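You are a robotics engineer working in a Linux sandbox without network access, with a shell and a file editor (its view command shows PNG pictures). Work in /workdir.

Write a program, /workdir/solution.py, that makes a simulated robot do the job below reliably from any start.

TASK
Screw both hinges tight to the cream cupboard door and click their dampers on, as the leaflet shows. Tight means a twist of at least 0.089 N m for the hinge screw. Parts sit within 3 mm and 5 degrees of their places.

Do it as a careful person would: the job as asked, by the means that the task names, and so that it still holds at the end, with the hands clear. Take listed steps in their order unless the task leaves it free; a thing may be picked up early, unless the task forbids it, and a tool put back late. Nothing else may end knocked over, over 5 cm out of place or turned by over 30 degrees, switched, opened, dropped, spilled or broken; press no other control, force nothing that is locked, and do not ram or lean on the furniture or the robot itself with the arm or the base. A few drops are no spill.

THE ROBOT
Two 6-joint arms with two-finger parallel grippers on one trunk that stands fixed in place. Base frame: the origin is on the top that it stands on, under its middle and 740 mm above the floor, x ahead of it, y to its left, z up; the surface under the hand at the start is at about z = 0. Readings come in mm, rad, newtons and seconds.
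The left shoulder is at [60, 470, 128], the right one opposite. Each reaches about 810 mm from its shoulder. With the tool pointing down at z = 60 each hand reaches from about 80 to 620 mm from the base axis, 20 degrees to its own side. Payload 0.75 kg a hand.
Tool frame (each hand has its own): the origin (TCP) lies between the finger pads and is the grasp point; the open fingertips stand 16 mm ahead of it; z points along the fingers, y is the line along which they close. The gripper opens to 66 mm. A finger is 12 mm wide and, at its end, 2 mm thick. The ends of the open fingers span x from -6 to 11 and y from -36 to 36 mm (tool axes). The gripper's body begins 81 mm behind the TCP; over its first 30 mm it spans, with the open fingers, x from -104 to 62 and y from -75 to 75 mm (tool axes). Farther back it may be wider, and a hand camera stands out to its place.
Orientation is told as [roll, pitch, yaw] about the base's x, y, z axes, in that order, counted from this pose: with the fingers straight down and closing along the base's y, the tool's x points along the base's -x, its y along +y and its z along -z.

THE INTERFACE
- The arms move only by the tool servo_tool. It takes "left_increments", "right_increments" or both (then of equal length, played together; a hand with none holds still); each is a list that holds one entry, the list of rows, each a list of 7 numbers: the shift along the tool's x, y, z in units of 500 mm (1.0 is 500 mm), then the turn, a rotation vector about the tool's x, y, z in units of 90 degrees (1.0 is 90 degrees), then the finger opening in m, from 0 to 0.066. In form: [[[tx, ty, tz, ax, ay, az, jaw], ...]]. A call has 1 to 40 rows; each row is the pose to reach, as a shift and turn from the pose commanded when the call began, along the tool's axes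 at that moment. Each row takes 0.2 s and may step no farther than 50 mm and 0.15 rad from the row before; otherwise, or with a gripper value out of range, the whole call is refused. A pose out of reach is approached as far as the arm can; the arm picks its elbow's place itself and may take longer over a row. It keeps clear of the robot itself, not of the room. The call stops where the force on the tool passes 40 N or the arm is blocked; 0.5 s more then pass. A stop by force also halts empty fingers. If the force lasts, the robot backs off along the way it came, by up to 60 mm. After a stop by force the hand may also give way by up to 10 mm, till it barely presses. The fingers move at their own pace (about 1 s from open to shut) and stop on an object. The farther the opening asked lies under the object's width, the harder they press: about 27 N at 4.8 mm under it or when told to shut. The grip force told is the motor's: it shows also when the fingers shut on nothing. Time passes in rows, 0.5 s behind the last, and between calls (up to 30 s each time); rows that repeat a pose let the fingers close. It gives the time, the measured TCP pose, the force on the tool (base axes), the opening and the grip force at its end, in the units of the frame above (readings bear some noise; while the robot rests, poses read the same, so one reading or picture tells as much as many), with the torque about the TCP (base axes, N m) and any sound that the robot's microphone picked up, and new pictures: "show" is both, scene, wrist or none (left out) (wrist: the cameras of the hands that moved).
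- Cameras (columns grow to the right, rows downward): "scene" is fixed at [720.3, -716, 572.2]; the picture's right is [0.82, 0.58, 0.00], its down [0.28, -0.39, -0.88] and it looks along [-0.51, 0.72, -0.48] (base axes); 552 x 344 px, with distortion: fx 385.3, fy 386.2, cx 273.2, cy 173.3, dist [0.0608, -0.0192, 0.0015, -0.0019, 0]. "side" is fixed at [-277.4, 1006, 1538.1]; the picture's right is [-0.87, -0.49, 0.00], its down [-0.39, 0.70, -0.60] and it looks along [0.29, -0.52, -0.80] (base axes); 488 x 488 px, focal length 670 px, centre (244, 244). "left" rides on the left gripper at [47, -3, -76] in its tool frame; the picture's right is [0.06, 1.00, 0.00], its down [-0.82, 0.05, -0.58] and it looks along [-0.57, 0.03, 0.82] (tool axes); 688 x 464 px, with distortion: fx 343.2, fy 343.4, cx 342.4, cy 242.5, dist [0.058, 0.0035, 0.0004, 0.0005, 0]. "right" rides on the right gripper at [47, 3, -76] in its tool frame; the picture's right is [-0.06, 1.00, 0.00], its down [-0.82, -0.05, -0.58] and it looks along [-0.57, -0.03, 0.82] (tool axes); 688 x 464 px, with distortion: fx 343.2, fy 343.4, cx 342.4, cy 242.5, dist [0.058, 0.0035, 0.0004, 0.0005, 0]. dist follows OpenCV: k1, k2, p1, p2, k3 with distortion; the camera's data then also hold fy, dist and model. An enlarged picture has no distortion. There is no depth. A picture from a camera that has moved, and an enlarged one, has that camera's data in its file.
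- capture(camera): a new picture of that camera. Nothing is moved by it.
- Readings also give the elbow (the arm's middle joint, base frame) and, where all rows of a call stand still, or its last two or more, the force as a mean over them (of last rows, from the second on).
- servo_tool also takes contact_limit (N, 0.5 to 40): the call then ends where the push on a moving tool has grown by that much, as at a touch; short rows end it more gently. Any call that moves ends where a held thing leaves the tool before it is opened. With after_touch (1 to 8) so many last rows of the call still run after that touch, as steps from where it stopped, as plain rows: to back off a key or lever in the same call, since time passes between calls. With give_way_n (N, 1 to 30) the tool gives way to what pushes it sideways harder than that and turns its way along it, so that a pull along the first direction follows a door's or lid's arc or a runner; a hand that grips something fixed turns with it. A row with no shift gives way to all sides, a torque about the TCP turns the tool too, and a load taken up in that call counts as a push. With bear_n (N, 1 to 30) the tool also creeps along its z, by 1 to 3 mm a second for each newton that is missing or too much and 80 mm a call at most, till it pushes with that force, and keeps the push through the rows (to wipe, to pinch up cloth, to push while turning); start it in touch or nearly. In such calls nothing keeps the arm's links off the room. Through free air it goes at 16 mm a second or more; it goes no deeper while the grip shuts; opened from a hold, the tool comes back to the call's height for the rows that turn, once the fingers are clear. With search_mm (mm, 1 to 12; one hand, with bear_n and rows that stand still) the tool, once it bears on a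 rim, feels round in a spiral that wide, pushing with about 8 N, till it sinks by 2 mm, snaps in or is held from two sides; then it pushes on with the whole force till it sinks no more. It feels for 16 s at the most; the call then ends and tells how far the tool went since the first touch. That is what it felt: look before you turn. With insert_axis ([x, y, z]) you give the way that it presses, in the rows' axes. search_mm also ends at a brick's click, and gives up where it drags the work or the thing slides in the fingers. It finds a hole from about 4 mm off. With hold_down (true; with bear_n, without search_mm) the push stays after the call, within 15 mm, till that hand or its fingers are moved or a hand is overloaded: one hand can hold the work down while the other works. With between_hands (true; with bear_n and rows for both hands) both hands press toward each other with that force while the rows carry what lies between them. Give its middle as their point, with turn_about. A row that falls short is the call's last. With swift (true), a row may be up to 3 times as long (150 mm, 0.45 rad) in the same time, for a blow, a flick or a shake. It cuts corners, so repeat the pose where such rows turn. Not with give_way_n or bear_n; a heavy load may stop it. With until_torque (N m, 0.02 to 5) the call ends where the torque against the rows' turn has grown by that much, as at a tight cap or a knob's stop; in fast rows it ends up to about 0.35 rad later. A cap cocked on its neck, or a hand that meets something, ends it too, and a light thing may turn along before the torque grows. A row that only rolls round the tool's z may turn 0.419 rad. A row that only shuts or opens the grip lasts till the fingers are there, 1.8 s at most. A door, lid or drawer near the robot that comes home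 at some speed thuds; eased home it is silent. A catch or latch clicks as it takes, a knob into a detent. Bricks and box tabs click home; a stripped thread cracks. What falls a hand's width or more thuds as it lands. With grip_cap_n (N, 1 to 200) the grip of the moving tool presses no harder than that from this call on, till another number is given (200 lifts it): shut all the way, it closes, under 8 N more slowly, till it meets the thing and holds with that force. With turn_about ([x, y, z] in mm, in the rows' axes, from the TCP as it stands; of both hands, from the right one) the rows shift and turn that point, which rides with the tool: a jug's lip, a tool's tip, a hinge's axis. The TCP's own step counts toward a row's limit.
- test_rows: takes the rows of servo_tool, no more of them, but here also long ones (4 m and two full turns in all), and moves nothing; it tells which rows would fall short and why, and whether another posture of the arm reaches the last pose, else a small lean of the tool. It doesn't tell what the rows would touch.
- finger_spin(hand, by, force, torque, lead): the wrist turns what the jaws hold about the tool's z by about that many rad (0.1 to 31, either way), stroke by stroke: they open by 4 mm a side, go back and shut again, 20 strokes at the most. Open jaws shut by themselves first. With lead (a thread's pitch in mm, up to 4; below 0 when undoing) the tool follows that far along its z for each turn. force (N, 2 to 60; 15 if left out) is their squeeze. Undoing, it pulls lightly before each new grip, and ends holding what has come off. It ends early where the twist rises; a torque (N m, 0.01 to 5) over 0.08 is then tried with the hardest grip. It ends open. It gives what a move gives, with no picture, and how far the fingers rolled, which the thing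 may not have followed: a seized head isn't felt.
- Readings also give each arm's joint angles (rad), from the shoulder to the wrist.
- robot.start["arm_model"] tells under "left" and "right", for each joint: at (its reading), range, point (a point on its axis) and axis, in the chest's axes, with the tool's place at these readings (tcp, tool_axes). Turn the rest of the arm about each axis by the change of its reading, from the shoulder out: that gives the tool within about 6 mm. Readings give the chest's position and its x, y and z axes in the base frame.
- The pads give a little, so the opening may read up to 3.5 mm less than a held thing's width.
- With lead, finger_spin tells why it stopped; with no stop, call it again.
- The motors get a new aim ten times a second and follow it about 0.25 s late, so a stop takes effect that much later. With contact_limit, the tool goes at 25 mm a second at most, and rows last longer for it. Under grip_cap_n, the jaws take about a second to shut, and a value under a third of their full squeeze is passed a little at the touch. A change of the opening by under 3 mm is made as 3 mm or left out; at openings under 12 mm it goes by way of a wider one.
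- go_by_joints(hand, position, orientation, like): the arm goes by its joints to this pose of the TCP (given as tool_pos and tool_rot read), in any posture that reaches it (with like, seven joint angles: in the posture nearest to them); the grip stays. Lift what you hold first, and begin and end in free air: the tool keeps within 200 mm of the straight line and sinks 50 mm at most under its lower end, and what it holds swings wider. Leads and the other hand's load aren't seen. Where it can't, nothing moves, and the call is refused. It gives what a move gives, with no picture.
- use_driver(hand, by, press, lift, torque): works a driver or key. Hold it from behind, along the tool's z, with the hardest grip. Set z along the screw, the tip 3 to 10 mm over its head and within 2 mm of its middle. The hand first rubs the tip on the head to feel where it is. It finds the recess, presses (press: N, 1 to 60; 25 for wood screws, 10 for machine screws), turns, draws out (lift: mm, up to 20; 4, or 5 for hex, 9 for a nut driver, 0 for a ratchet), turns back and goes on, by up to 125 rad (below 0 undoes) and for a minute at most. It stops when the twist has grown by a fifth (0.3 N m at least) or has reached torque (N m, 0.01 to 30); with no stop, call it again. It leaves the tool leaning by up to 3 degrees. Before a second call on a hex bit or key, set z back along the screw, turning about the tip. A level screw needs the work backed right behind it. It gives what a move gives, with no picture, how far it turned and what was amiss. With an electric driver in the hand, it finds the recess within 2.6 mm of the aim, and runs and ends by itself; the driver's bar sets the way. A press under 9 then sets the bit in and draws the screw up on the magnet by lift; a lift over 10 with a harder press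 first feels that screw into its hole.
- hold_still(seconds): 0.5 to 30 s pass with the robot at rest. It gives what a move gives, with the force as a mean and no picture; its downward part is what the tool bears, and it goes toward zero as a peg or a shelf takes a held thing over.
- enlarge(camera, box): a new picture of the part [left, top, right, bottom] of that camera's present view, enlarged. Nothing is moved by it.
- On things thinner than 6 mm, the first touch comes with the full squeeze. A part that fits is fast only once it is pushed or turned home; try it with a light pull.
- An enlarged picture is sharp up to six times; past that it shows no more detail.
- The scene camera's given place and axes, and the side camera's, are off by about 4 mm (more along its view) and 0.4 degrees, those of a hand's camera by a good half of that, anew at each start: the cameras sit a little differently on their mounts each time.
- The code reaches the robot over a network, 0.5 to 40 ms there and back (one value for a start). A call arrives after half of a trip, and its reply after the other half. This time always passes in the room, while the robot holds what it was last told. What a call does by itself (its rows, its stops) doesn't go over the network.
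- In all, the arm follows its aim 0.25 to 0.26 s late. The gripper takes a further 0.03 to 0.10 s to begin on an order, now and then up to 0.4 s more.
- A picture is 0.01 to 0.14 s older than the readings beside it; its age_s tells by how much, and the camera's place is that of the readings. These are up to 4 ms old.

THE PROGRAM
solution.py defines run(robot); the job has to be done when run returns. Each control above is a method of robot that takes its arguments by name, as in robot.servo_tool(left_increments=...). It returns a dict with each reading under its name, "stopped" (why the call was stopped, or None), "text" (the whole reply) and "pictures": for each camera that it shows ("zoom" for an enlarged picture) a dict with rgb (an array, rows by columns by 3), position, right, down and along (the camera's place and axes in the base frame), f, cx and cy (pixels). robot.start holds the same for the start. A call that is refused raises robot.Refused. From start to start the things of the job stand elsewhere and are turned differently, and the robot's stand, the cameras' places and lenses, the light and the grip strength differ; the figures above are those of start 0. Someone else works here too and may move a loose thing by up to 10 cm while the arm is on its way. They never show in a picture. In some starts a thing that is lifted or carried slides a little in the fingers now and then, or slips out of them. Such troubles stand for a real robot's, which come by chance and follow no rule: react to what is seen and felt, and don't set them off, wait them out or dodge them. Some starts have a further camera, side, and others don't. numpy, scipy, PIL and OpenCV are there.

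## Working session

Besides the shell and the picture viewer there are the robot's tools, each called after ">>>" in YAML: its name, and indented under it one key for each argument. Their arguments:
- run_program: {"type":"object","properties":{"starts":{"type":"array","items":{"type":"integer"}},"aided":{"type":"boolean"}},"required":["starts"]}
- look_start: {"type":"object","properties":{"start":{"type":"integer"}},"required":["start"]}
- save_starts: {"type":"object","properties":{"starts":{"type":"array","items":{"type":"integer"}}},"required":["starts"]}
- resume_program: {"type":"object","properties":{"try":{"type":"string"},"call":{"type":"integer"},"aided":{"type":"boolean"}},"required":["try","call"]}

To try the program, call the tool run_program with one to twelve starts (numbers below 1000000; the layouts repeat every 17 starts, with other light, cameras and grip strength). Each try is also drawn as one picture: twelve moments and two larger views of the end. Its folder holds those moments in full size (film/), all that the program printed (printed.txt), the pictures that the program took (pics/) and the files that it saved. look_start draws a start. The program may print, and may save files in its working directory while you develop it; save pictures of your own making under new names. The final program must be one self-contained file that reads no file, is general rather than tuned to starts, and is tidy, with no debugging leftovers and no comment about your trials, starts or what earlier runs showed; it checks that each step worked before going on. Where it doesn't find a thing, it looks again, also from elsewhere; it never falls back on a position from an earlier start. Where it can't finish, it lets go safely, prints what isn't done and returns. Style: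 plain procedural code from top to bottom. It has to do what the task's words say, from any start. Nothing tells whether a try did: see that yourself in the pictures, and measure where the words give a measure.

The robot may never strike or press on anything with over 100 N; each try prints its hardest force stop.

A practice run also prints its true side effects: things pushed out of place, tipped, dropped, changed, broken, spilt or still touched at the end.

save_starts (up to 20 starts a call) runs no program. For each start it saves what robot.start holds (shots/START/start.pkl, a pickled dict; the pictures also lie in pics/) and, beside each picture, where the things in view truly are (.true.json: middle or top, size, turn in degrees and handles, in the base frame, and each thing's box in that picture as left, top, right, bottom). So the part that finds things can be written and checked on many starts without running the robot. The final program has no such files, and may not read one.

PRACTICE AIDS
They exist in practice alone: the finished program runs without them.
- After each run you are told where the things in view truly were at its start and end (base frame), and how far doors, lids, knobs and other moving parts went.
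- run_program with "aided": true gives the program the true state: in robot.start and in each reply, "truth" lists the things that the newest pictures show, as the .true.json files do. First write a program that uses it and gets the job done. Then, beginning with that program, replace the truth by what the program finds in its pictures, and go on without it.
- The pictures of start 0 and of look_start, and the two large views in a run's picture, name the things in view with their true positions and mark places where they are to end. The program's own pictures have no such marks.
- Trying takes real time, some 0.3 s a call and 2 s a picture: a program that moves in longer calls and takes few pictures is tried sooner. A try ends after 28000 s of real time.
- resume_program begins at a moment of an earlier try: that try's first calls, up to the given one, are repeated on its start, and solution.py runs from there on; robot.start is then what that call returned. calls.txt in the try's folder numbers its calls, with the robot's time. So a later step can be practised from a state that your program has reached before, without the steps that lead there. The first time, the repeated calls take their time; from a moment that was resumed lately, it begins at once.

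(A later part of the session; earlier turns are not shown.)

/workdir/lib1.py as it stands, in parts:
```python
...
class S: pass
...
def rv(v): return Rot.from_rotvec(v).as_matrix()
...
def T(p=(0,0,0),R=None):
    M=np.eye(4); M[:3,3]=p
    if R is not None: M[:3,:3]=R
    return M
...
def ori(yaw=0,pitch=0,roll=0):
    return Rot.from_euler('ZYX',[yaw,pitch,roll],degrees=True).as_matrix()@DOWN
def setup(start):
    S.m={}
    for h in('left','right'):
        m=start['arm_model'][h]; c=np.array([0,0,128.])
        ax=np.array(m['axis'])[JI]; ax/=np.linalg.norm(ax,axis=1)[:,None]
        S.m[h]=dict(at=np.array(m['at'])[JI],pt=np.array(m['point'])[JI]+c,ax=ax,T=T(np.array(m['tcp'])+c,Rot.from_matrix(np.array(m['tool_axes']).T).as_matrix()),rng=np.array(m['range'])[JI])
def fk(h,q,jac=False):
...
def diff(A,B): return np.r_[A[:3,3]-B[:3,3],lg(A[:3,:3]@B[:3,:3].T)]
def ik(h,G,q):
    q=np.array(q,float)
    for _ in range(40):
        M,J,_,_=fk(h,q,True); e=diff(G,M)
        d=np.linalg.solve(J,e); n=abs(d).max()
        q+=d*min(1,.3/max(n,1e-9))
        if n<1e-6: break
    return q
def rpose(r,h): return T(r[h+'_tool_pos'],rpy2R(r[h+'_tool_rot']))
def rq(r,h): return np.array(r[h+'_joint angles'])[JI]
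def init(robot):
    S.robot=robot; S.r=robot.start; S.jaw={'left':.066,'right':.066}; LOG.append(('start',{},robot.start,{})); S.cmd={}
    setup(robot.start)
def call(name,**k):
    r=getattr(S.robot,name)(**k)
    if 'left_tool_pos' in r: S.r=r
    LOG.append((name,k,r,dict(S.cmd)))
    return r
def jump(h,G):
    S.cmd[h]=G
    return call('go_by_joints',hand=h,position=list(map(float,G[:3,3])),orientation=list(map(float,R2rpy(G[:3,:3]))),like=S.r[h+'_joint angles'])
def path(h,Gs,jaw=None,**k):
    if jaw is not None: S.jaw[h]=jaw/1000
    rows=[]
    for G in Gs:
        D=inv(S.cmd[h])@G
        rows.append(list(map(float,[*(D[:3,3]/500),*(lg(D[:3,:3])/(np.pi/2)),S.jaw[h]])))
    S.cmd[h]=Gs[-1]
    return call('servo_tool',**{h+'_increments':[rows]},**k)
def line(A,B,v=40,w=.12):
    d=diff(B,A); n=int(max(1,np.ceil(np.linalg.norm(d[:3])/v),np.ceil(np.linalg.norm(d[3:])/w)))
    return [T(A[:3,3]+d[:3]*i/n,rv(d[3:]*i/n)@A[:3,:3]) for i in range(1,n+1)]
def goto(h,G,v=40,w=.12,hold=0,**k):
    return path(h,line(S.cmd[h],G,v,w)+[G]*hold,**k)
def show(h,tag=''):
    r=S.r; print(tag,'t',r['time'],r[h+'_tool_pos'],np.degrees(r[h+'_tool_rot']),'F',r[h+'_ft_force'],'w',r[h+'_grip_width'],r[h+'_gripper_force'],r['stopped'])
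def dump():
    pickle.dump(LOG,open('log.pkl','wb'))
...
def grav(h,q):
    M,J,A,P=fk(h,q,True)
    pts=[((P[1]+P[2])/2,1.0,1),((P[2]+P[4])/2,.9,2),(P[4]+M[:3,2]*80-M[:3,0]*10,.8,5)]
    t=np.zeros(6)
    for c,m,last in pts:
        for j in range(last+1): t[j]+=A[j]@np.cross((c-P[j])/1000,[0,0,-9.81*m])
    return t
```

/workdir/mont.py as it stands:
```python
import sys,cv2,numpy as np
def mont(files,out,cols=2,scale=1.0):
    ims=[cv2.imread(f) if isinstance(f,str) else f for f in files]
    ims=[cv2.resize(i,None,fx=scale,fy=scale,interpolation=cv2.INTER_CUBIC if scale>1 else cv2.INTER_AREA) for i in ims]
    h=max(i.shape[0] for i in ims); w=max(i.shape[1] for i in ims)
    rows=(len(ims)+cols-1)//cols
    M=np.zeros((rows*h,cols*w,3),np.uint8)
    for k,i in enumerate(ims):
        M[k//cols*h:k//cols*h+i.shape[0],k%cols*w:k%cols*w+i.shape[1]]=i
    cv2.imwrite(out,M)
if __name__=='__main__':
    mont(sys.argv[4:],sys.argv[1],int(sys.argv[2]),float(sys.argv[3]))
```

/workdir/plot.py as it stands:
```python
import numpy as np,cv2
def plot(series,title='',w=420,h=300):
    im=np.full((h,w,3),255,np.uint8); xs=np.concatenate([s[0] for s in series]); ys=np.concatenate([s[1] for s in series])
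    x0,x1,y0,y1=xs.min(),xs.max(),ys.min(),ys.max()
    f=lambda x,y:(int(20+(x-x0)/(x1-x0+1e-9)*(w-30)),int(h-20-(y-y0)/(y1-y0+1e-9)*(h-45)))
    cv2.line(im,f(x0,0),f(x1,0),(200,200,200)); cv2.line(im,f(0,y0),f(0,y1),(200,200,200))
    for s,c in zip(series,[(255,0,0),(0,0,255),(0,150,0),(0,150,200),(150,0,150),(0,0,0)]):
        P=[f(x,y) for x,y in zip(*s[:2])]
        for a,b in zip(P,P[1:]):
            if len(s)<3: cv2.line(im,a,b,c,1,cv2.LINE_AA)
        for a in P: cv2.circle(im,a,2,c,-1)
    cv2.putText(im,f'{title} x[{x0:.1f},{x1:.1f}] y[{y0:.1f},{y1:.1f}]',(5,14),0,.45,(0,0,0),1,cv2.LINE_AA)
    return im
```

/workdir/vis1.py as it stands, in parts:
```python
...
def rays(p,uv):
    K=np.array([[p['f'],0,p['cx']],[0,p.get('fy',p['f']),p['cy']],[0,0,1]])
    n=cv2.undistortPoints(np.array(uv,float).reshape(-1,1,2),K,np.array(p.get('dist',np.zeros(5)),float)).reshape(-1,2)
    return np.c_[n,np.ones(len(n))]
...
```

```bash
cd /workdir; cat > an.py <<'E'
from vis1 import *
import glob
np.set_printoptions(precision=1,suppress=True,linewidth=200,formatter={'float':lambda x:'%5.1f'%x})
L=pickle.load(open(sorted(glob.glob('runs/*'))[-1]+'/log.pkl','rb')); setup(L[0][2]); h='right'
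for name,k,r,cmd in L[3:]:
    q=ik(h,rpose(r,h),rq(r,h)); qc=ik(h,cmd[h],q); d=diff(rpose(r,h),cmd[h])
    print(name[:5],len(k.get('right_increments',[[]])[0]),r['time'],cmd[h][2,3].round(1),d[:3],d[3:]*1e3,(qc-q)*1e3,np.array(r[h+'_ft_force']))
E
python3 an.py
```

```text
go_by 0 5.3 120.0 [ -2.9  -4.8  -9.1] [-24.0  14.0   0.2] [ -0.2  -5.4 -22.1   1.5  -0.3  -0.2] [ -7.6 -10.6  -1.2]
hold_ 0 6.8 120.0 [ -2.7  -4.4  -9.1] [-22.0  14.0   0.2] [  0.2  -5.8 -21.4   0.4   1.1   0.3] [ -7.0 -10.2  -1.8]
hold_ 0 8.3 120.0 [ -2.5  -4.0  -9.3] [-22.0  14.0   0.2] [  0.1  -7.6 -19.1   0.4   0.6   0.1] [ -6.6  -9.5  -1.2]
hold_ 0 9.8 120.0 [ -2.4  -3.8  -9.3] [-21.0  12.0   0.1] [ -0.4  -7.0 -20.1   1.5   2.9  -0.6] [ -6.0  -9.1  -0.7]
hold_ 0 11.3 120.0 [ -2.3  -3.7  -9.2] [-21.0  12.0   0.1] [ -0.4  -7.4 -19.0   1.5   2.3  -0.5] [ -5.2  -8.1  -0.5]
hold_ 0 12.8 120.0 [ -2.2  -3.5  -9.1] [-21.0  12.0   0.1] [ -0.4  -8.2 -17.4   1.5   1.4  -0.6] [ -5.1  -6.9  -0.4]
hold_ 0 14.3 120.0 [ -2.0  -3.3  -9.1] [-21.0  12.0   0.1] [ -0.3  -9.2 -15.7   1.5   0.7  -0.4] [ -5.4  -6.8  -1.2]
servo 1 15.1 120.0 [ -1.9  -3.2  -9.1] [-21.0  12.0   0.1] [ -0.3  -9.7 -14.8   1.5   0.4  -0.4] [ -4.4  -7.0   0.1]
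servo 1 15.8 120.0 [ -1.9  -3.1  -9.1] [-21.0  12.0   0.1] [ -0.4 -10.0 -14.3   1.5   0.2  -0.5] [ -3.5  -5.9  -0.8]
servo 1 16.5 120.0 [ -1.8  -3.1  -9.1] [-21.0  12.0   0.1] [ -0.2 -10.2 -14.0   1.5   0.1  -0.3] [ -4.7  -5.6   0.0]
servo 1 17.2 120.0 [ -1.8  -3.1  -9.1] [-19.0  12.0   0.1] [  0.2  -9.0 -16.0   0.4   2.5   0.3] [ -3.8  -5.0  -0.2]
servo 1 17.9 120.0 [ -1.8  -3.0  -9.1] [-19.0  12.0   0.1] [  0.1  -9.3 -15.5   0.4   2.3   0.2] [ -3.6  -5.7   0.0]
servo 1 18.6 120.0 [ -1.7  -3.0  -9.1] [-19.0  12.0   0.1] [  0.3  -9.5 -15.2   0.4   2.2   0.3] [ -3.9  -4.7  -0.9]
servo 1 19.3 120.0 [ -1.7  -2.9  -9.1] [-19.0  12.0   0.1] [  0.2  -9.8 -14.6   0.4   2.0   0.2] [ -2.9  -4.2   0.6]
servo 1 20.1 120.0 [ -1.7  -2.9  -9.1] [-19.0  12.0   0.1] [  0.2  -9.8 -14.6   0.4   2.0   0.2] [ -2.8  -5.1  -0.4]
servo 1 20.8 120.0 [ -1.7  -2.9  -9.2] [-19.0  12.0   0.1] [  0.2  -9.9 -14.9   0.4   2.3   0.2] [ -3.6  -4.6  -0.3]
servo 1 21.5 120.0 [ -1.6  -2.8  -9.2] [-19.0  12.0   0.1] [  0.2 -10.4 -14.0   0.4   1.9   0.3] [ -2.7  -4.7   0.4]
servo 10 24.0 120.0 [ -1.7  -2.6  -9.2] [-19.0  12.0   0.1] [ -0.2 -10.8 -13.3   0.4   1.6  -0.1] [ -2.3  -4.9   1.2]
servo 10 26.5 120.0 [ -1.6  -2.5  -9.3] [-19.0  12.0   0.1] [ -0.1 -11.4 -12.7   0.4   1.6  -0.1] [ -3.0  -3.6   1.4]
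servo 10 29.0 120.0 [ -1.6  -2.5  -9.4] [-19.0  12.0   0.1] [ -0.1 -11.4 -12.9   0.4   1.9  -0.1] [ -2.6  -3.2  -0.2]
servo 10 31.5 120.0 [ -1.5  -2.4  -9.4] [-19.0  12.0   0.1] [ -0.0 -12.0 -12.1   0.4   1.6   0.0] [ -1.7  -1.8  -0.2]
servo 10 34.0 120.0 [ -1.5  -2.3  -9.5] [-19.0  12.0   0.1] [ -0.1 -12.3 -11.8   0.4   1.6  -0.1] [ -1.9  -2.8   0.7]
servo 10 36.5 120.0 [ -1.4  -2.3  -9.6] [-19.0  12.0   0.1] [  0.0 -12.6 -11.7   0.4   1.8   0.1] [ -1.8  -1.7   0.2]
servo 1 37.3 119.8 [ -1.4  -2.3  -9.4] [-19.0  12.0   0.1] [  0.0 -12.5 -11.2   0.4   1.2   0.1] [ -2.1  -2.5   0.9]
servo 1 38.0 119.6 [ -1.4  -2.2  -9.2] [-19.0  12.0   0.1] [ -0.1 -12.7 -10.2   0.4   0.4  -0.0] [ -1.5  -2.5   1.2]
servo 1 38.7 119.4 [ -1.4  -2.2  -9.1] [-19.0  12.0   0.1] [ -0.1 -12.6  -9.9   0.4   0.1  -0.0] [ -1.2  -2.5   0.9]
servo 1 39.4 119.2 [ -1.2  -1.7  -8.7] [-16.0  11.0   0.1] [  0.0 -12.1  -9.4  -0.4   2.1   0.2] [ -0.5  -0.6   1.8]
servo 1 40.1 119.0 [ -1.2  -1.7  -8.6] [-18.0  11.0   0.1] [ -0.4 -13.3  -7.1   0.7  -0.7  -0.4] [ -0.8   0.0   2.1]
servo 1 40.8 118.8 [ -1.0  -1.4  -8.5] [-16.0   9.0   0.1] [ -0.7 -12.5  -8.1   1.3   2.2  -0.8] [  3.4   3.2   2.6]
servo 1 41.5 118.6 [ -1.0  -1.5  -8.4] [-16.0  11.0   0.1] [  0.1 -13.0  -7.0  -0.4   0.5   0.3] [  1.2   1.1   1.8]
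servo 1 42.2 118.4 [ -1.1  -1.5  -8.3] [-16.0  11.0   0.1] [ -0.0 -12.7  -7.1  -0.4   0.3   0.1] [  0.3   0.0   2.7]
servo 1 43.0 118.2 [ -1.1  -1.5  -8.2] [-16.0  11.0   0.1] [ -0.0 -12.7  -6.8  -0.4   0.0   0.1] [  0.4  -0.9   2.0]
servo 1 43.7 118.0 [ -1.0  -1.7  -8.2] [-16.0  11.0   0.1] [  0.4 -12.3  -7.5  -0.4   0.3   0.5] [ -0.3  -0.6   2.3]
servo 1 44.4 116.0 [ -0.4  -0.7  -6.5] [-12.0   7.0   0.0] [ -0.2 -11.5  -3.0   0.8   0.6  -0.3] [  3.2   4.2   3.2]
servo 1 45.1 114.0 [ -0.3  -0.9  -5.7] [-11.0   7.0   0.0] [  0.4 -10.0  -2.7   0.2  -0.3   0.4] [  2.7   3.3   3.9]
servo 1 45.8 112.0 [ -0.6  -0.9  -5.5] [-10.0   5.0   0.0] [ -0.5  -7.9  -5.5   1.3   2.3  -0.8] [  1.7   3.1   4.9]
servo 1 46.5 110.0 [ -0.4  -0.4  -4.0] [ -9.0   5.0   0.0] [ -0.5  -8.3   0.2   0.8  -2.2  -0.7] [  1.5   2.2   4.1]
servo 1 47.2 108.0 [ -0.1  -0.3  -3.7] [ -9.0   5.0   0.0] [ -0.1  -9.0   2.5   0.8  -3.7  -0.3] [  1.5   2.1   4.4]
servo 1 48.0 106.0 [ -0.1  -0.2  -4.1] [ -9.0   5.0   0.0] [ -0.3  -9.7   2.2   0.8  -2.8  -0.4] [  1.1   1.6   4.6]
servo 1 48.7 104.0 [ -0.2  -0.5  -3.9] [ -9.0   5.0   0.0] [ -0.1  -8.5   0.9   0.8  -2.7  -0.2] [  0.5   0.5   3.7]
servo 1 49.4 102.0 [ -0.2   0.0  -4.2] [ -7.0   5.0   0.0] [ -0.2  -9.1   0.8  -0.3  -0.4  -0.1] [  1.6   2.3   3.6]
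servo 1 50.1 100.0 [ -0.4  -0.9  -4.6] [ -8.0   5.0   0.0] [  0.2  -6.9  -4.1   0.2   1.6   0.2] [  0.2   0.7   3.7]
servo 1 50.8 98.0 [ -0.5  -0.7  -4.1] [ -8.0   5.0   0.0] [ -0.2  -7.0  -2.3   0.2  -0.1  -0.2] [  1.1   2.7   3.8]
servo 10 53.3 96.0 [ -0.8  -1.3  -5.1] [-10.0   7.0   0.0] [  0.2  -7.5  -4.9  -0.4   0.2   0.3] [ -0.9  -1.4   1.4]
servo 10 55.8 94.0 [ -0.8  -0.8  -4.8] [-10.0   7.0   0.0] [ -0.3  -8.8  -1.6  -0.4  -1.7  -0.2] [ -2.2  -1.4   2.0]
servo 10 58.3 92.0 [ -0.6  -0.9  -5.3] [ -9.0   5.0   0.0] [ -0.3  -8.0  -4.6   0.8   2.4  -0.5] [  1.2   2.7   3.8]
servo 10 60.9 90.0 [ -0.6  -1.0  -4.7] [-10.0   7.0   0.0] [  0.2  -8.7  -1.5  -0.4  -2.0   0.4] [ -1.4  -0.6   3.4]
servo 10 63.4 88.0 [ -0.9  -1.2  -5.3] [ -9.0   5.0   0.0] [ -0.5  -6.8  -6.9   0.8   3.3  -0.7] [  1.4   2.6   3.8]
servo 10 65.9 86.0 [ -0.6  -1.2  -4.7] [-11.0   7.0   0.0] [  0.2  -8.8  -1.3   0.2  -2.9   0.2] [  0.7   0.1   3.6]
servo 2 66.8 84.0 [ -0.7  -1.7  -5.5] [-11.0   7.0   0.0] [  0.6  -8.0  -5.5   0.2   0.4   0.6] [  1.5   2.9   3.7]
servo 2 67.7 82.0 [ -0.6  -1.3  -4.5] [ -8.0   5.0   0.0] [  0.3  -5.9  -5.5   0.2   2.0   0.3] [  1.0   0.9   3.3]
servo 2 68.6 80.0 [ -0.8  -1.3  -3.9] [ -7.0   5.0   0.0] [  0.2  -4.5  -6.0  -0.3   1.8   0.3] [  1.1   1.6   4.6]
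servo 2 69.5 78.0 [ -0.4  -0.8  -5.1] [ -8.0   5.0   0.0] [  0.1  -8.5  -3.2   0.2   2.3   0.1] [  0.9   1.0   3.1]
servo 2 70.4 76.0 [ -0.6  -0.8  -4.3] [ -7.0   5.0   0.0] [  0.0  -6.8  -3.3  -0.3   1.5   0.1] [  2.5   2.1   2.7]
servo 2 71.3 74.0 [ -0.4  -0.9  -4.3] [-11.0   7.0   0.0] [  0.2 -10.1   2.2   0.2  -5.2   0.2] [  0.2  -0.6   2.6]
go_by 0 72.1 72.0 [ -0.9  -1.4  -4.8] [ -9.0   7.0   0.0] [  0.4  -7.1  -4.6  -0.9   0.3   0.7] [  0.7   2.7   4.1]
go_by 0 72.8 70.0 [ -0.5  -0.9  -4.0] [ -7.0   5.0   0.0] [  0.3  -6.6  -2.7  -0.3   0.7   0.4] [  0.8   1.4   3.6]
go_by 0 73.5 68.0 [ -0.8  -1.2  -4.0] [ -7.0   5.0   0.0] [  0.1  -5.2  -5.0  -0.3   1.7   0.2] [  1.3   2.0   3.9]
go_by 0 74.2 66.0 [ -0.4  -0.8  -4.2] [ -7.0   5.0   0.0] [  0.3  -7.4  -2.0  -0.3   0.8   0.5] [  1.2   1.9   3.8]
go_by 0 75.0 64.0 [ -0.8  -1.5  -4.7] [ -9.0   5.0   0.0] [  0.0  -6.4  -5.4   0.8   1.6  -0.2] [  1.2   2.2   4.2]
go_by 0 75.7 62.0 [ -0.7  -1.2  -4.3] [ -9.0   7.0   0.0] [  0.5  -7.9  -1.6  -0.9  -1.9   0.8] [ -0.3   0.4   2.8]
servo 0 76.4 62.0 [ -0.7  -1.3  -4.4] [ -9.0   7.0   0.0] [  0.6  -7.7  -2.2  -0.9  -1.4   1.0] [  0.2  -0.2   3.3]
servo 0 77.1 62.0 [ -0.8  -1.4  -4.6] [-11.0   7.0   0.0] [  0.1  -8.6  -1.4   0.2  -3.0   0.1] [ -0.1  -0.1   3.5]
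servo 0 77.8 62.0 [ -0.8  -1.4  -4.8] [-11.0   7.0   0.0] [  0.1  -8.8  -1.7   0.2  -2.5   0.1] [  0.4  -0.2   2.5]
servo 0 78.5 62.0 [ -1.0  -1.6  -4.9] [-11.0   7.0   0.0] [  0.0  -8.0  -3.5   0.2  -1.6  -0.0] [  0.4   0.5   3.1]
servo 0 79.2 62.0 [ -1.0  -1.6  -5.0] [-11.0   7.0   0.0] [  0.0  -8.1  -3.7   0.2  -1.3  -0.0] [  0.1  -0.9   2.4]
servo 0 80.0 62.0 [ -1.1  -1.7  -5.2] [-11.0   7.0   0.0] [ -0.0  -7.9  -4.8   0.2  -0.4  -0.1] [ -0.2  -0.4   2.3]
```

```bash
cd /workdir; cat > m.py <<'E'
def run(robot):
    init(robot)
    park={'left':T([230,400,250],ori()),'right':T([170,-300,250],ori())}
    for h in park: r=jump(h,park[h])
    h='right'
    G=T([330,-110,80],ori(0,0))
    jump(h,G); q0=ik(h,G,rq(S.r,h))
    for j,f in((0,6),(1,13),(2,8)):
        call('hold_still',seconds=20)
        e=np.eye(6)[j]*1e-3
        for d in [*(f+np.arange(30)*.4),*(12-f-np.arange(30)*.4)]:
            path(h,[fk(h,q0+d*e)])
        path(h,[G])
    dump()
E
cat lib1.py m.py > solution.py
```

```text
(no output)
```

>>> run_program:
  starts: [6]
  aided: true

```text
start 6: the program ran to its end; ended at 197 s after 189 calls; force stops 0; side effects: none; picture: runs/009_start6/film.png
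truly, at the start (base frame, mm): cup hinge middle [524.0, 346.0, 11.0], turned -81.0 degrees; cup hinge middle [234.0, 77.0, 11.0], turned 119.0 degrees; hinge damper middle [221.0, 215.0, 9.0], turned 54.0 degrees; hinge screw middle [215.0, -134.0, 3.0], turned -92.0 degrees; hinge screw middle [284.0, -38.0, 4.0], turned -102.0 degrees; hinge damper middle [490.0, 447.0, 9.0], turned 102.0 degrees; hinge screw middle [177.0, -38.0, 4.0], turned -159.0 degrees; hinge screw middle [89.0, -168.0, 3.0], turned 180.0 degrees; cupboard door middle [430.0, 30.0, 9.0], turned -90.0 degrees; electric cross screwdriver middle [466.0, -263.0, 159.0], turned -100.0 degrees; way bar (green end pushed in: it drives in; red: o middle [462.0, -262.0, 108.0], slid to 5.0 (shut -5.0, open 5.0); cross screwdriver middle [452.0, -346.0, 101.0], turned -100.0 degrees; tool block middle [460.0, -306.0, 35.0], turned -100.0 degrees; leaflet middle [707.0, 92.0, 133.0], turned -90.0 degrees
truly, at the end (base frame, mm): cup hinge middle [524.0, 346.0, 11.0], turned -81.0 degrees; cup hinge middle [234.0, 77.0, 11.0], turned 119.0 degrees; hinge damper middle [221.0, 215.0, 9.0], turned 54.0 degrees; hinge screw middle [215.0, -134.0, 3.0], turned -92.0 degrees; hinge screw middle [284.0, -38.0, 4.0], turned -102.0 degrees; hinge damper middle [490.0, 447.0, 9.0], turned 102.0 degrees; hinge screw middle [177.0, -38.0, 4.0], turned -159.0 degrees; hinge screw middle [89.0, -168.0, 3.0], turned 180.0 degrees; cupboard door middle [430.0, 30.0, 9.0], turned -90.0 degrees; way bar (green end pushed in: it drives in; red: o middle [462.0, -262.0, 108.0], slid to 5.0 (shut -5.0, open 5.0); electric cross screwdriver middle [466.0, -263.0, 159.0], turned -100.0 degrees; tool block middle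 [460.0, -306.0, 35.0], turned -100.0 degrees; cross screwdriver middle [452.0, -346.0, 101.0], turned -100.0 degrees; leaflet middle [707.0, 92.0, 133.0], turned -90.0 degrees
truly, parts that move: way bar (green end pushed in: it drives in; red: o slides from -5 (shut) to 5 (open) mm: 5 at the start, 5 to 5 on the way, 5 at the end
```

```bash
cd /workdir; cat > an.py <<'E'
from vis1 import *
import glob
from plot import plot
from mont import mont
L=pickle.load(open(sorted(glob.glob('runs/*'))[-1]+'/log.pkl','rb')); setup(L[0][2]); h='right'
G=[];q0=ik(h,L[3][3][h],rq(L[3][2],h)); M,J,_,_=fk(h,q0,True)
for name,k,r,cmd in L[4:]:
    if name=='hold_still': G.append([]); p0=np.array(r[h+'_tool_pos']); continue
    j=len(G)-1; qc=ik(h,cmd[h],q0); u=J[:3,j]/np.linalg.norm(J[:3,j]); d=np.array(r[h+'_tool_pos'])-p0
    G[-1].append([(qc-q0)[j]*1e3,d@u/np.linalg.norm(J[:3,j])*1e3,np.linalg.norm(d-u*(d@u)),(J[:3,j]@r[h+'_ft_force'])/1e3+J[3:,j]@r[h+'_moment']])
ims=[]
for j,g in enumerate(G):
    g=np.array(g); ims.append(plot([(g[:,0],g[:,1]),(g[:,0],g[:,2]*3),(g[:,0],g[:,3])],f'j{j}',600,500))
mont(ims,'v/a.png',3,1)
E
python3 an.py
```

```text
(no output)
```

View /workdir/v/a.png

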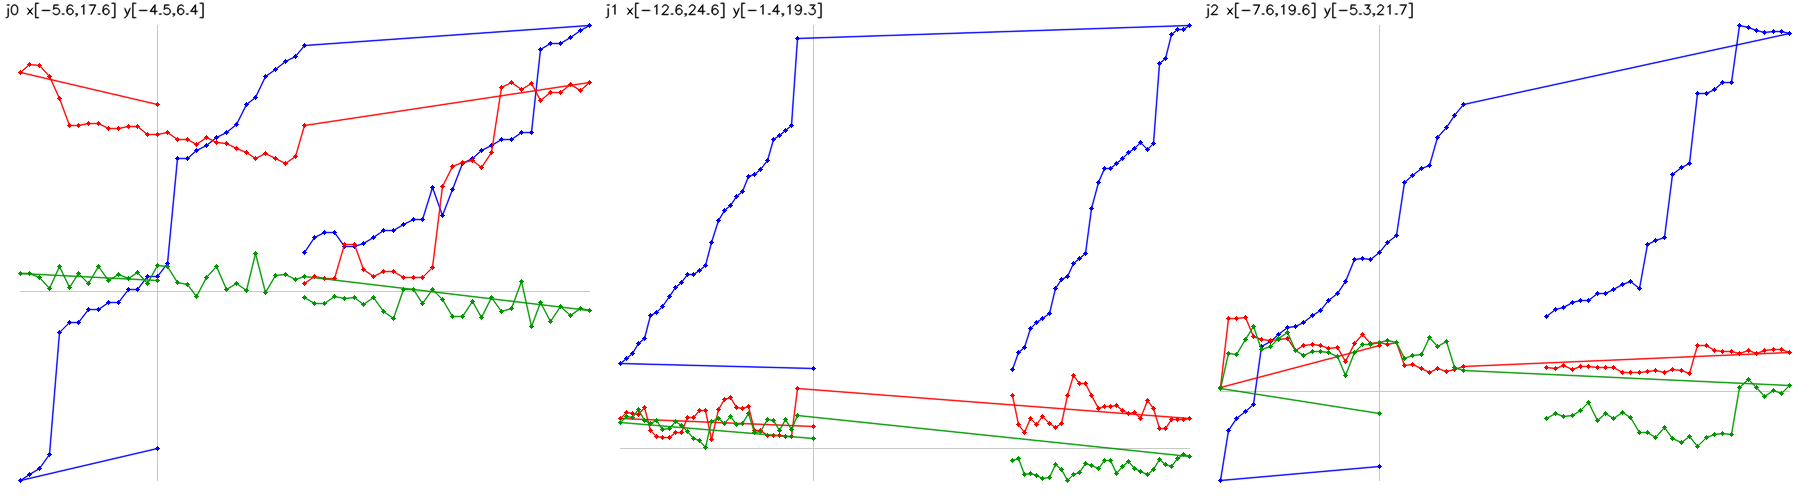

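```bash
cd /workdir; cat > m.py <<'E'
def run(robot):
    init(robot)
    park={'left':T([230,400,250],ori()),'right':T([170,-300,250],ori())}
    for h in park: r=jump(h,park[h])
    h='right'
    G=T([380,0,80],ori(0,0))
    jump(h,G)
    for w in(66,40,20,10,0):
        path(h,[G]*8,jaw=w); show(h)
        call('capture',camera=h)
        c=343
        call('enlarge',camera=h,box=[c-w*1.8-57,130,c-w*1.8+58,208])
        call('enlarge',camera=h,box=[c+w*1.8-57,130,c+w*1.8+58,208])
    G=T([380,-30,60],ori(0,0))
    path(h,line(S.cmd[h],G)+[G]*8,jaw=20)
    print(jump('left',T([380,160,60],ori(-90,-15)))['text'])
    call('hold_still',seconds=2)
    call('capture',camera='left')
    call('enlarge',camera='left',box=[200,200,490,464])
    G=T([380,-30,60],ori(90,0))
    goto(h,G,hold=3)
    call('capture',camera='left')
    call('enlarge',camera='left',box=[200,200,490,464])
    dump()
E
cat lib1.py m.py > solution.py
```

```text
(no output)
```

>>> run_program:
  starts: [6]
  aided: true

```text
start 6: the program ran to its end; ended at 28 s after 31 calls; force stops 0; side effects: none; picture: runs/010_start6/film.png
truly, at the start (base frame, mm): cup hinge middle [524.0, 346.0, 11.0], turned -81.0 degrees; cup hinge middle [234.0, 77.0, 11.0], turned 119.0 degrees; hinge damper middle [221.0, 215.0, 9.0], turned 54.0 degrees; hinge screw middle [215.0, -134.0, 3.0], turned -92.0 degrees; hinge screw middle [284.0, -38.0, 4.0], turned -102.0 degrees; hinge damper middle [490.0, 447.0, 9.0], turned 102.0 degrees; hinge screw middle [177.0, -38.0, 4.0], turned -159.0 degrees; hinge screw middle [89.0, -168.0, 3.0], turned 180.0 degrees; cupboard door middle [430.0, 30.0, 9.0], turned -90.0 degrees; electric cross screwdriver middle [466.0, -263.0, 159.0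], turned -100.0 degrees; way bar (green end pushed in: it drives in; red: o middle [462.0, -262.0, 108.0], slid to 5.0 (shut -5.0, open 5.0); cross screwdriver middle [452.0, -346.0, 101.0], turned -100.0 degrees; tool block middle [460.0, -306.0, 35.0], turned -100.0 degrees; leaflet middle [707.0, 92.0, 133.0], turned -90.0 degrees
truly, at the end (base frame, mm): cup hinge middle [524.0, 346.0, 11.0], turned -81.0 degrees; cup hinge middle [234.0, 77.0, 11.0], turned 119.0 degrees; hinge damper middle [221.0, 215.0, 9.0], turned 54.0 degrees; hinge screw middle [215.0, -134.0, 3.0], turned -92.0 degrees; hinge screw middle [284.0, -38.0, 4.0], turned -102.0 degrees; hinge damper middle [490.0, 447.0, 9.0], turned 102.0 degrees; hinge screw middle [177.0, -38.0, 4.0], turned -159.0 degrees; hinge screw middle [89.0, -168.0, 3.0], turned 180.0 degrees; cupboard door middle [430.0, 30.0, 9.0], turned -90.0 degrees; way bar (green end pushed in: it drives in; red: o middle [462.0, -262.0, 108.0], slid to 5.0 (shut -5.0, open 5.0); electric cross screwdriver middle [466.0, -263.0, 159.0], turned -100.0 degrees; tool block middle [460.0, -306.0, 35.0], turned -100.0 degrees; cross screwdriver middle [452.0, -346.0, 101.0], turned -100.0 degrees; leaflet middle [707.0, 92.0, 133.0], turned -90.0 degrees
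truly, parts that move: way bar (green end pushed in: it drives in; red: o slides from -5 (shut) to 5 (open) mm: 5 at the start, 5 to 5 on the way, 5 at the end
 t 7.9 [375.4, -1.2, 68.8] [-1.38  0.8   0.  ] F [-12.3, -16.4, -2.1] w 65.9 0.1 None
 t 10.4 [375.7, -1.1, 68.8] [-1.32  0.8   0.  ] F [-10.9, -15.0, -1.1] w 39.9 0.1 None
 t 12.8 [376.6, -0.6, 68.3] [-1.09  0.69  0.  ] F [0.8, 2.1, 2.8] w 19.9 0.2 None
 t 15.1 [376.7, -0.5, 66.2] [-1.09  0.63  0.  ] F [0.8, 2.8, 0.2] w 10.1 0.1 None
 t 17.5 [375.6, -2.2, 68.5] [-1.38  1.03  0.  ] F [-10.8, -15.5, -2.3] w 0.0 25.8 None
time: 21.6
left_tool_pos: [375.7, 165.3, 52.2]
left_tool_rot: [-0.021, -0.241, -1.558]
left_ft_force: [-7.1, 5.7, 0.6]
left_moment: [0.1, 0.08, 0.02]
left_grip_width: 65.9
left_gripper_force: 0.0
left_joint angles: [0.677, 0.314, 0.0, 1.775, 0.25, 0.929, -1.023]
left_elbow: [176.0, 376.1, 394.9]
right_tool_pos: [377.5, -32.6, 39.5]
right_tool_rot: [-0.035, 0.028, -0.005]
right_ft_force: [11.0, 15.1, -1.9]
right_moment: [-0.11, 0.03, -0.13]
right_grip_width: 19.9
right_gripper_force: 0.0
right_joint angles: [0.942, 0.791, 0.0, 0.976, 0.002, 1.421, 0.946]
right_elbow: [210.1, -264.1, 296.8]
chest position: [0.0, 0.0, 127.9]
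chest axes: [[1.0, 0.0, 0.0], [0.0, 1.0, 0.0], [0.0, 0.0, 1.0]]
```

```bash
cd /workdir; R=$(ls -d runs/* | tail -1); python3 mont.py v/a.png 5 0.55 $(ls $R/pics/*.png | grep -v 000_)
```

```text
(no output)
```

View /workdir/v/a.png

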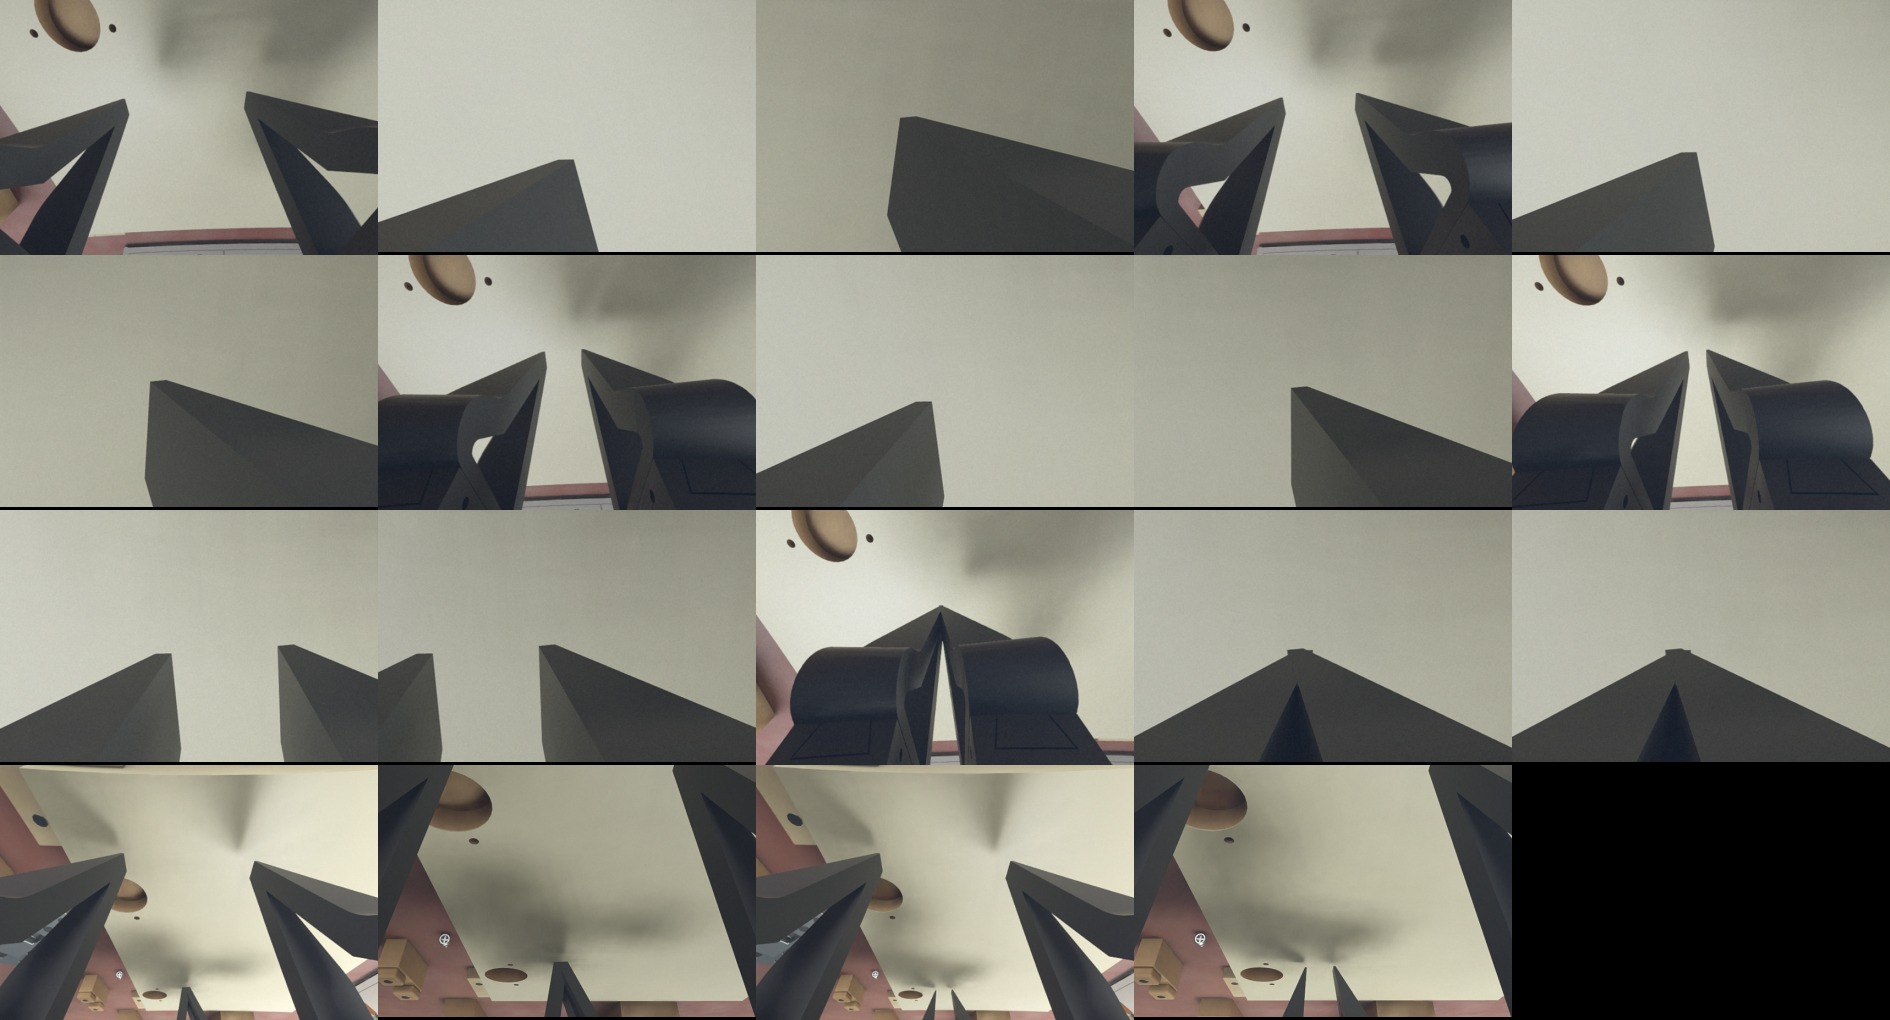

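```bash
cd /workdir; cat >> lib1.py <<'E'
def qest(r,h):
    M=rpose(r,h); q0=rq(r,h); Mq,J,_,_=fk(h,q0,True); e=diff(M,Mq)
    W=np.r_[[1/.06]*3,[1/.00055]*3]
    return q0+np.linalg.lstsq(np.vstack([J*W[:,None],np.eye(6)/.0006]),np.r_[e*W,np.zeros(6)],rcond=None)[0]
E
cat > an.py <<'E'
from vis1 import *
from plot import plot
from mont import mont
ims=[]
for R in('007_start6','006_start6','007_start7','006_start11'):
    L=pickle.load(open('runs/'+R+'/log.pkl','rb')); setup(L[0][2]); h='right'; A=[]
    for name,k,r,cmd in L[3:]:
        if 'right_tool_pos' not in r or (R[2]=='6' and name!='hold_still'): continue
        q=qest(r,h); qc=ik(h,cmd[h],q); M,J,ax,P=fk(h,q,True)
        Jw=np.cross(ax,P[4]-P).T/1000; F=np.array(r[h+'_ft_force']); Mo=np.array(r[h+'_moment'])
        A.append([(qc-q)*1e3,grav(h,q),Jw.T@F,J[:3].T@F/1000,J[3:].T@Mo])
    A=np.array(A)
    print(R)
    for j in range(6):
        for nm,cols in(('w',[1,2,4]),('t',[1,3,4]),('wt',[1,2,3,4])):
            X=np.c_[A[:,cols,j],np.ones(len(A))]; c=np.linalg.lstsq(X,A[:,0,j],rcond=1e-4)[0]
            if nm=='wt' or j<3: print('  j',j,nm,c,'res',(X@c-A[:,0,j]).std().round(2),'of',A[:,0,j].std().round(2))
L=pickle.load(open('runs/010_start6/log.pkl','rb')); setup(L[0][2])
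for name,k,r,cmd in L[3:]:
    if 'right_tool_pos' in r: print(name,r['time'],diff(rpose(r,h),cmd[h])[:3],r[h+'_ft_force'],r[h+'_grip_width'],[x for x in r if x not in L[0][2] and 'allow' not in x])
E
python3 an.py
```

```text
007_start6
  j 0 w [ 0.   -4.61 20.48 -0.04] res 2.6 of 5.0
  j 0 t [ 0.   -1.44 27.69 -0.07] res 2.68 of 5.0
  j 0 wt [ 0.   -3.78 -0.76 19.76 -0.06] res 2.57 of 5.0
  j 1 w [-2.24 -6.28 -1.51  0.29] res 3.13 of 12.66
  j 1 t [ -2.    -6.12 -10.51  -0.96] res 5.45 of 12.66
  j 1 wt [-2.14 -4.9  -2.07 -2.75  0.01] res 2.54 of 12.66
  j 2 w [ -5.35  -4.18 -26.58  10.27] res 3.28 of 6.41
  j 2 t [ -6.41  -1.89 -36.11  13.53] res 4.31 of 6.41
  j 2 wt [ -5.38  -4.92   0.54 -25.22  10.39] res 3.23 of 6.41
  j 3 wt [ -20.04 1131.89   -1.96  -17.83    2.36] res 2.35 of 4.29
  j 4 wt [ 2.8  -0.   -1.34 -9.58 -0.71] res 3.33 of 3.66
  j 5 wt [-125.67  308.47  928.31  -30.87   -0.2 ] res 3.13 of 5.18
006_start6
  j 0 w [  0.    -8.78 -11.43  -1.23] res 2.98 of 3.79
  j 0 t [ 0.   -2.94 -8.21 -1.04] res 3.44 of 3.79
  j 0 wt [  0.    -7.91  -0.81 -11.69  -1.24] res 2.96 of 3.79
  j 1 w [ -1.41  -6.46 -17.69  -3.85] res 4.44 of 10.92
  j 1 t [ -2.24   4.91 -13.22  -3.78] res 7.98 of 10.92
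  j 1 wt [-1.6  -6.09  2.09 -3.85 -3.66] res 4.2 of 10.92
  j 2 w [  46.07   -5.36   10.1  -181.35] res 7.44 of 10.17
  j 2 t [  38.51   -1.94   10.12 -153.41] res 7.07 of 10.17
  j 2 wt [  38.2     0.69   -2.08   11.65 -152.27] res 7.06 of 10.17
  j 3 wt [  -22.42 -1468.72    -0.63   -13.96     3.14] res 2.14 of 3.64
  j 4 wt [-9.84  0.    0.52 -8.18  0.44] res 4.41 of 4.77
  j 5 wt [   61.44  4661.81 -2644.3    -42.29    -1.35] res 3.16 of 5.64
007_start7
  j 0 w [ 0.   -5.8  20.17 -0.18] res 2.76 of 4.98
  j 0 t [ 0.   -2.37 28.09 -0.15] res 2.7 of 4.98
  j 0 wt [ 0.   -3.59 -1.68 19.74 -0.12] res 2.59 of 4.98
  j 1 w [-2.19 -6.48 -0.87 -0.08] res 2.7 of 12.82
  j 1 t [ -2.19  -5.45 -15.54  -0.72] res 6.97 of 12.82
  j 1 wt [-2.17 -5.99 -0.82 -1.8  -0.09] res 2.59 of 12.82
  j 2 w [ -0.43  -4.79 -17.68  -6.91] res 3.12 of 6.44
  j 2 t [ -3.63  -2.57 -27.61   3.95] res 3.57 of 6.44
  j 2 wt [ -1.47  -3.4   -0.98 -20.71  -3.31] res 2.96 of 6.44
  j 3 wt [-13.94   0.01  -3.11 -16.49   0.67] res 1.84 of 3.65
  j 4 wt [-10.2    0.    -0.4   -7.86  -0.41] res 3.25 of 3.37
  j 5 wt [-45.68 -75.48 454.47 -27.67   0.17] res 3.1 of 4.25
006_start11
  j 0 w [  0.    -9.25 -11.     1.45] res 2.65 of 3.71
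  j 0 t [ 0.   -2.59 -5.59  1.6 ] res 3.5 of 3.71
  j 0 wt [  0.    -9.55   0.35 -10.7    1.46] res 2.65 of 3.71
  j 1 w [-2.54 -6.01  0.77  2.39] res 5.29 of 13.03
  j 1 t [ -3.05   1.5  -17.44   1.48] res 9.29 of 13.03
  j 1 wt [-2.47 -6.08 -0.84 -4.14  2.26] res 5.27 of 13.03
  j 2 w [  32.72   -6.95  -30.39 -130.93] res 8.21 of 9.36
  j 2 t [  27.8    -1.38  -13.88 -112.62] res 8.44 of 9.36
  j 2 wt [  32.05   -6.53   -0.14  -30.19 -128.45] res 8.21 of 9.36
  j 3 wt [ -19.5  3289.4     1.59  -18.69    0.42] res 2.12 of 3.53
  j 4 wt [-30.28  -0.     0.04   6.45   2.85] res 4.67 of 5.11
  j 5 wt [ -18.31  670.62 -539.62  -42.39    2.2 ] res 3.36 of 4.89
go_by_joints 5.8 [ -5.3  -2.1 -11.2] [-12.4, -17.5, -2.4] 65.9 []
servo_tool 7.9 [ -4.6  -1.2 -11.2] [-12.3, -16.4, -2.1] 65.9 ['left_mean force', 'right_mean force']
servo_tool 10.4 [ -4.3  -1.1 -11.2] [-10.9, -15.0, -1.1] 39.9 ['left_mean force', 'right_mean force']
servo_tool 12.8 [ -3.4  -0.6 -11.7] [0.8, 2.1, 2.8] 19.9 ['left_mean force', 'right_mean force']
servo_tool 15.1 [ -3.3  -0.5 -13.8] [0.8, 2.8, 0.2] 10.1 ['left_mean force', 'right_mean force']
servo_tool 17.5 [ -4.4  -2.2 -11.5] [-10.8, -15.5, -2.3] 0.0 ['left_mean force', 'right_mean force']
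servo_tool 19.8 [ -2.4  -2.5 -20.7] [11.5, 17.0, -1.5] 19.9 ['left_mean force', 'right_mean force']
go_by_joints 21.6 [ -2.5  -2.6 -20.5] [11.0, 15.1, -1.9] 19.9 []
hold_still 24.1 [ -2.5  -2.7 -20.2] [9.5, 13.4, -1.1] 19.9 ['left_mean force', 'right_mean force']
servo_tool 28.0 [ -3.1  -4.7 -21.1] [4.8, 6.1, -1.9] 19.9 ['left_mean force', 'right_mean force']
```

```bash
cd /workdir; cat > an.py <<'E'
from vis1 import *
XC={'left':T([47,-2.8,-75.7],rv([-0.48984,-0.4622,1.4595])),'right':T([47,2.8,-75.7],rv([-0.46875,-0.4986,1.5743]))}
L=pickle.load(open('runs/010_start6/log.pkl','rb')); setup(L[0][2])
obs=[]
for name,k,r,cmd in L[3:20]:
    if 'right_tool_pos' in r: w=r['right_grip_width']; side=-1
    if name=='enlarge':
        p=r['pictures']['zoom']; g=p['rgb'][...,1].astype(float); m=(g<(np.percentile(g,5)+np.percentile(g,60))/2).astype(np.uint8)
        cs=cv2.findContours(m,cv2.RETR_EXTERNAL,cv2.CHAIN_APPROX_NONE)[0]
        c=min([c for c in cs if len(c)>100],key=lambda c:side*-c[:,0,0].mean())
        ap=cv2.approxPolyDP(c,1.5,True)[:,0]; ap=ap[(ap[:,1]<p['rgb'].shape[0]-3)&(ap[:,0]>2)&(ap[:,0]<685)]
        d=rays(p,ap)@XC['right'][:3,:3].T; P=XC['right'][:3,3]+d*((16+75.7)/d[:,2])[:,None]
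        print(w,side,p['rgb'].shape,p['f'],p['cx'],p['cy'],k['box']); print(np.c_[ap,P[:,:2]].T)
        side=1
E
python3 an.py; python3 - <<'E'
import pickle,cv2,numpy as np,sys
sys.path.insert(0,'/workdir')
from mont import mont
ims=[]
for s in [0,1,2,4,5,6,7,8,9,10,11,12]:
    st=pickle.load(open(f'/workdir/shots/{s}/start.pkl','rb')); p=st['pictures']['right']
    print(s,p['rgb'].shape,p['f'],p['cx'],p['cy'],p['dist'], st['pictures']['left']['f'])
    ims.append(p['rgb'][...,::-1].copy())
mont(ims,'/workdir/v/a.png',4,.65)
E
```

```text
65.9 -1 (459, 688, 3) 2029.4 1031.2 659.7 [167.2, 130, 282.2, 208]
[[355.   328.  ]
 [290.   290.  ]
 [  6.7    6.78]
 [-32.85 -34.17]]
65.9 1 (459, 688, 3) 2027.2 -354.3 659.0 [404.8, 130, 519.8, 208]
[[262.   238.   290.  ]
 [215.   390.   211.  ]
 [  6.83  -2.55   6.96]
 [ 29.92  29.78  31.23]]
39.9 -1 (459, 688, 3) 2029.4 759.8 660.7 [214.0, 130, 329.0, 208]
[[335.   304.   367.  ]
 [277.   278.   442.  ]
 [  6.7    6.73  -2.46]
 [-20.42 -21.94 -20.43]]
39.9 1 (459, 688, 3) 2029.4 -84.4 660.7 [358.0, 130, 473.0, 208]
[[273.   263.   302.  ]
 [230.   405.   227.  ]
 [  6.87  -2.59   6.94]
 [ 17.55  17.43  18.93]]
19.9 -1 (459, 688, 3) 2033.7 549.6 662.1 [250.0, 130, 365.0, 208]
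[[319.   289.   341.  ]
 [267.   267.   433.  ]
 [  6.68   6.77  -2.45]
 [-10.88 -12.33 -10.89]]
19.9 1 (459, 688, 3) 2033.7 125.6 662.1 [322.0, 130, 437.0, 208]
[[286.   286.   321.   308.  ]
 [242.   418.   241.   239.  ]
 [  6.84  -2.71   6.8    6.94]
 [  8.07   7.93   9.75   9.13]]
10.1 -1 (459, 688, 3) 2033.7 443.8 662.1 [268.0, 130, 383.0, 208]
[[311.   280.   328.  ]
 [261.   262.   428.  ]
 [  6.71   6.75  -2.45]
 [ -6.11  -7.61  -6.13]]
10.1 1 (459, 688, 3) 2033.7 231.5 662.1 [304.0, 130, 419.0, 208]
[[293.   298.   326.  ]
 [247.   419.   246.  ]
 [  6.87  -2.49   6.83]
 [  3.31   3.17   4.9 ]]
0 (464, 688, 3) 343.2 342.4 242.5 [0.058  0.0035 0.0004 0.0005 0.    ] 343.2
1 (464, 688, 3) 343.2 342.4 242.5 [0.058  0.0035 0.0004 0.0005 0.    ] 343.2
2 (464, 688, 3) 343.2 342.4 242.5 [0.058  0.0035 0.0004 0.0005 0.    ] 343.2
4 (464, 688, 3) 343.2 342.4 242.5 [0.058  0.0035 0.0004 0.0005 0.    ] 343.2
5 (464, 688, 3) 343.2 342.4 242.5 [0.058  0.0035 0.0004 0.0005 0.    ] 343.2
6 (464, 688, 3) 343.2 342.4 242.5 [0.058  0.0035 0.0004 0.0005 0.    ] 343.2
7 (464, 688, 3) 343.2 342.4 242.5 [0.058  0.0035 0.0004 0.0005 0.    ] 343.2
8 (464, 688, 3) 343.2 342.4 242.5 [0.058  0.0035 0.0004 0.0005 0.    ] 343.2
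9 (464, 688, 3) 343.2 342.4 242.5 [0.058  0.0035 0.0004 0.0005 0.    ] 343.2
10 (464, 688, 3) 343.2 342.4 242.5 [0.058  0.0035 0.0004 0.0005 0.    ] 343.2
11 (464, 688, 3) 343.2 342.4 242.5 [0.058  0.0035 0.0004 0.0005 0.    ] 343.2
12 (464, 688, 3) 343.2 342.4 242.5 [0.058  0.0035 0.0004 0.0005 0.    ] 343.2
```

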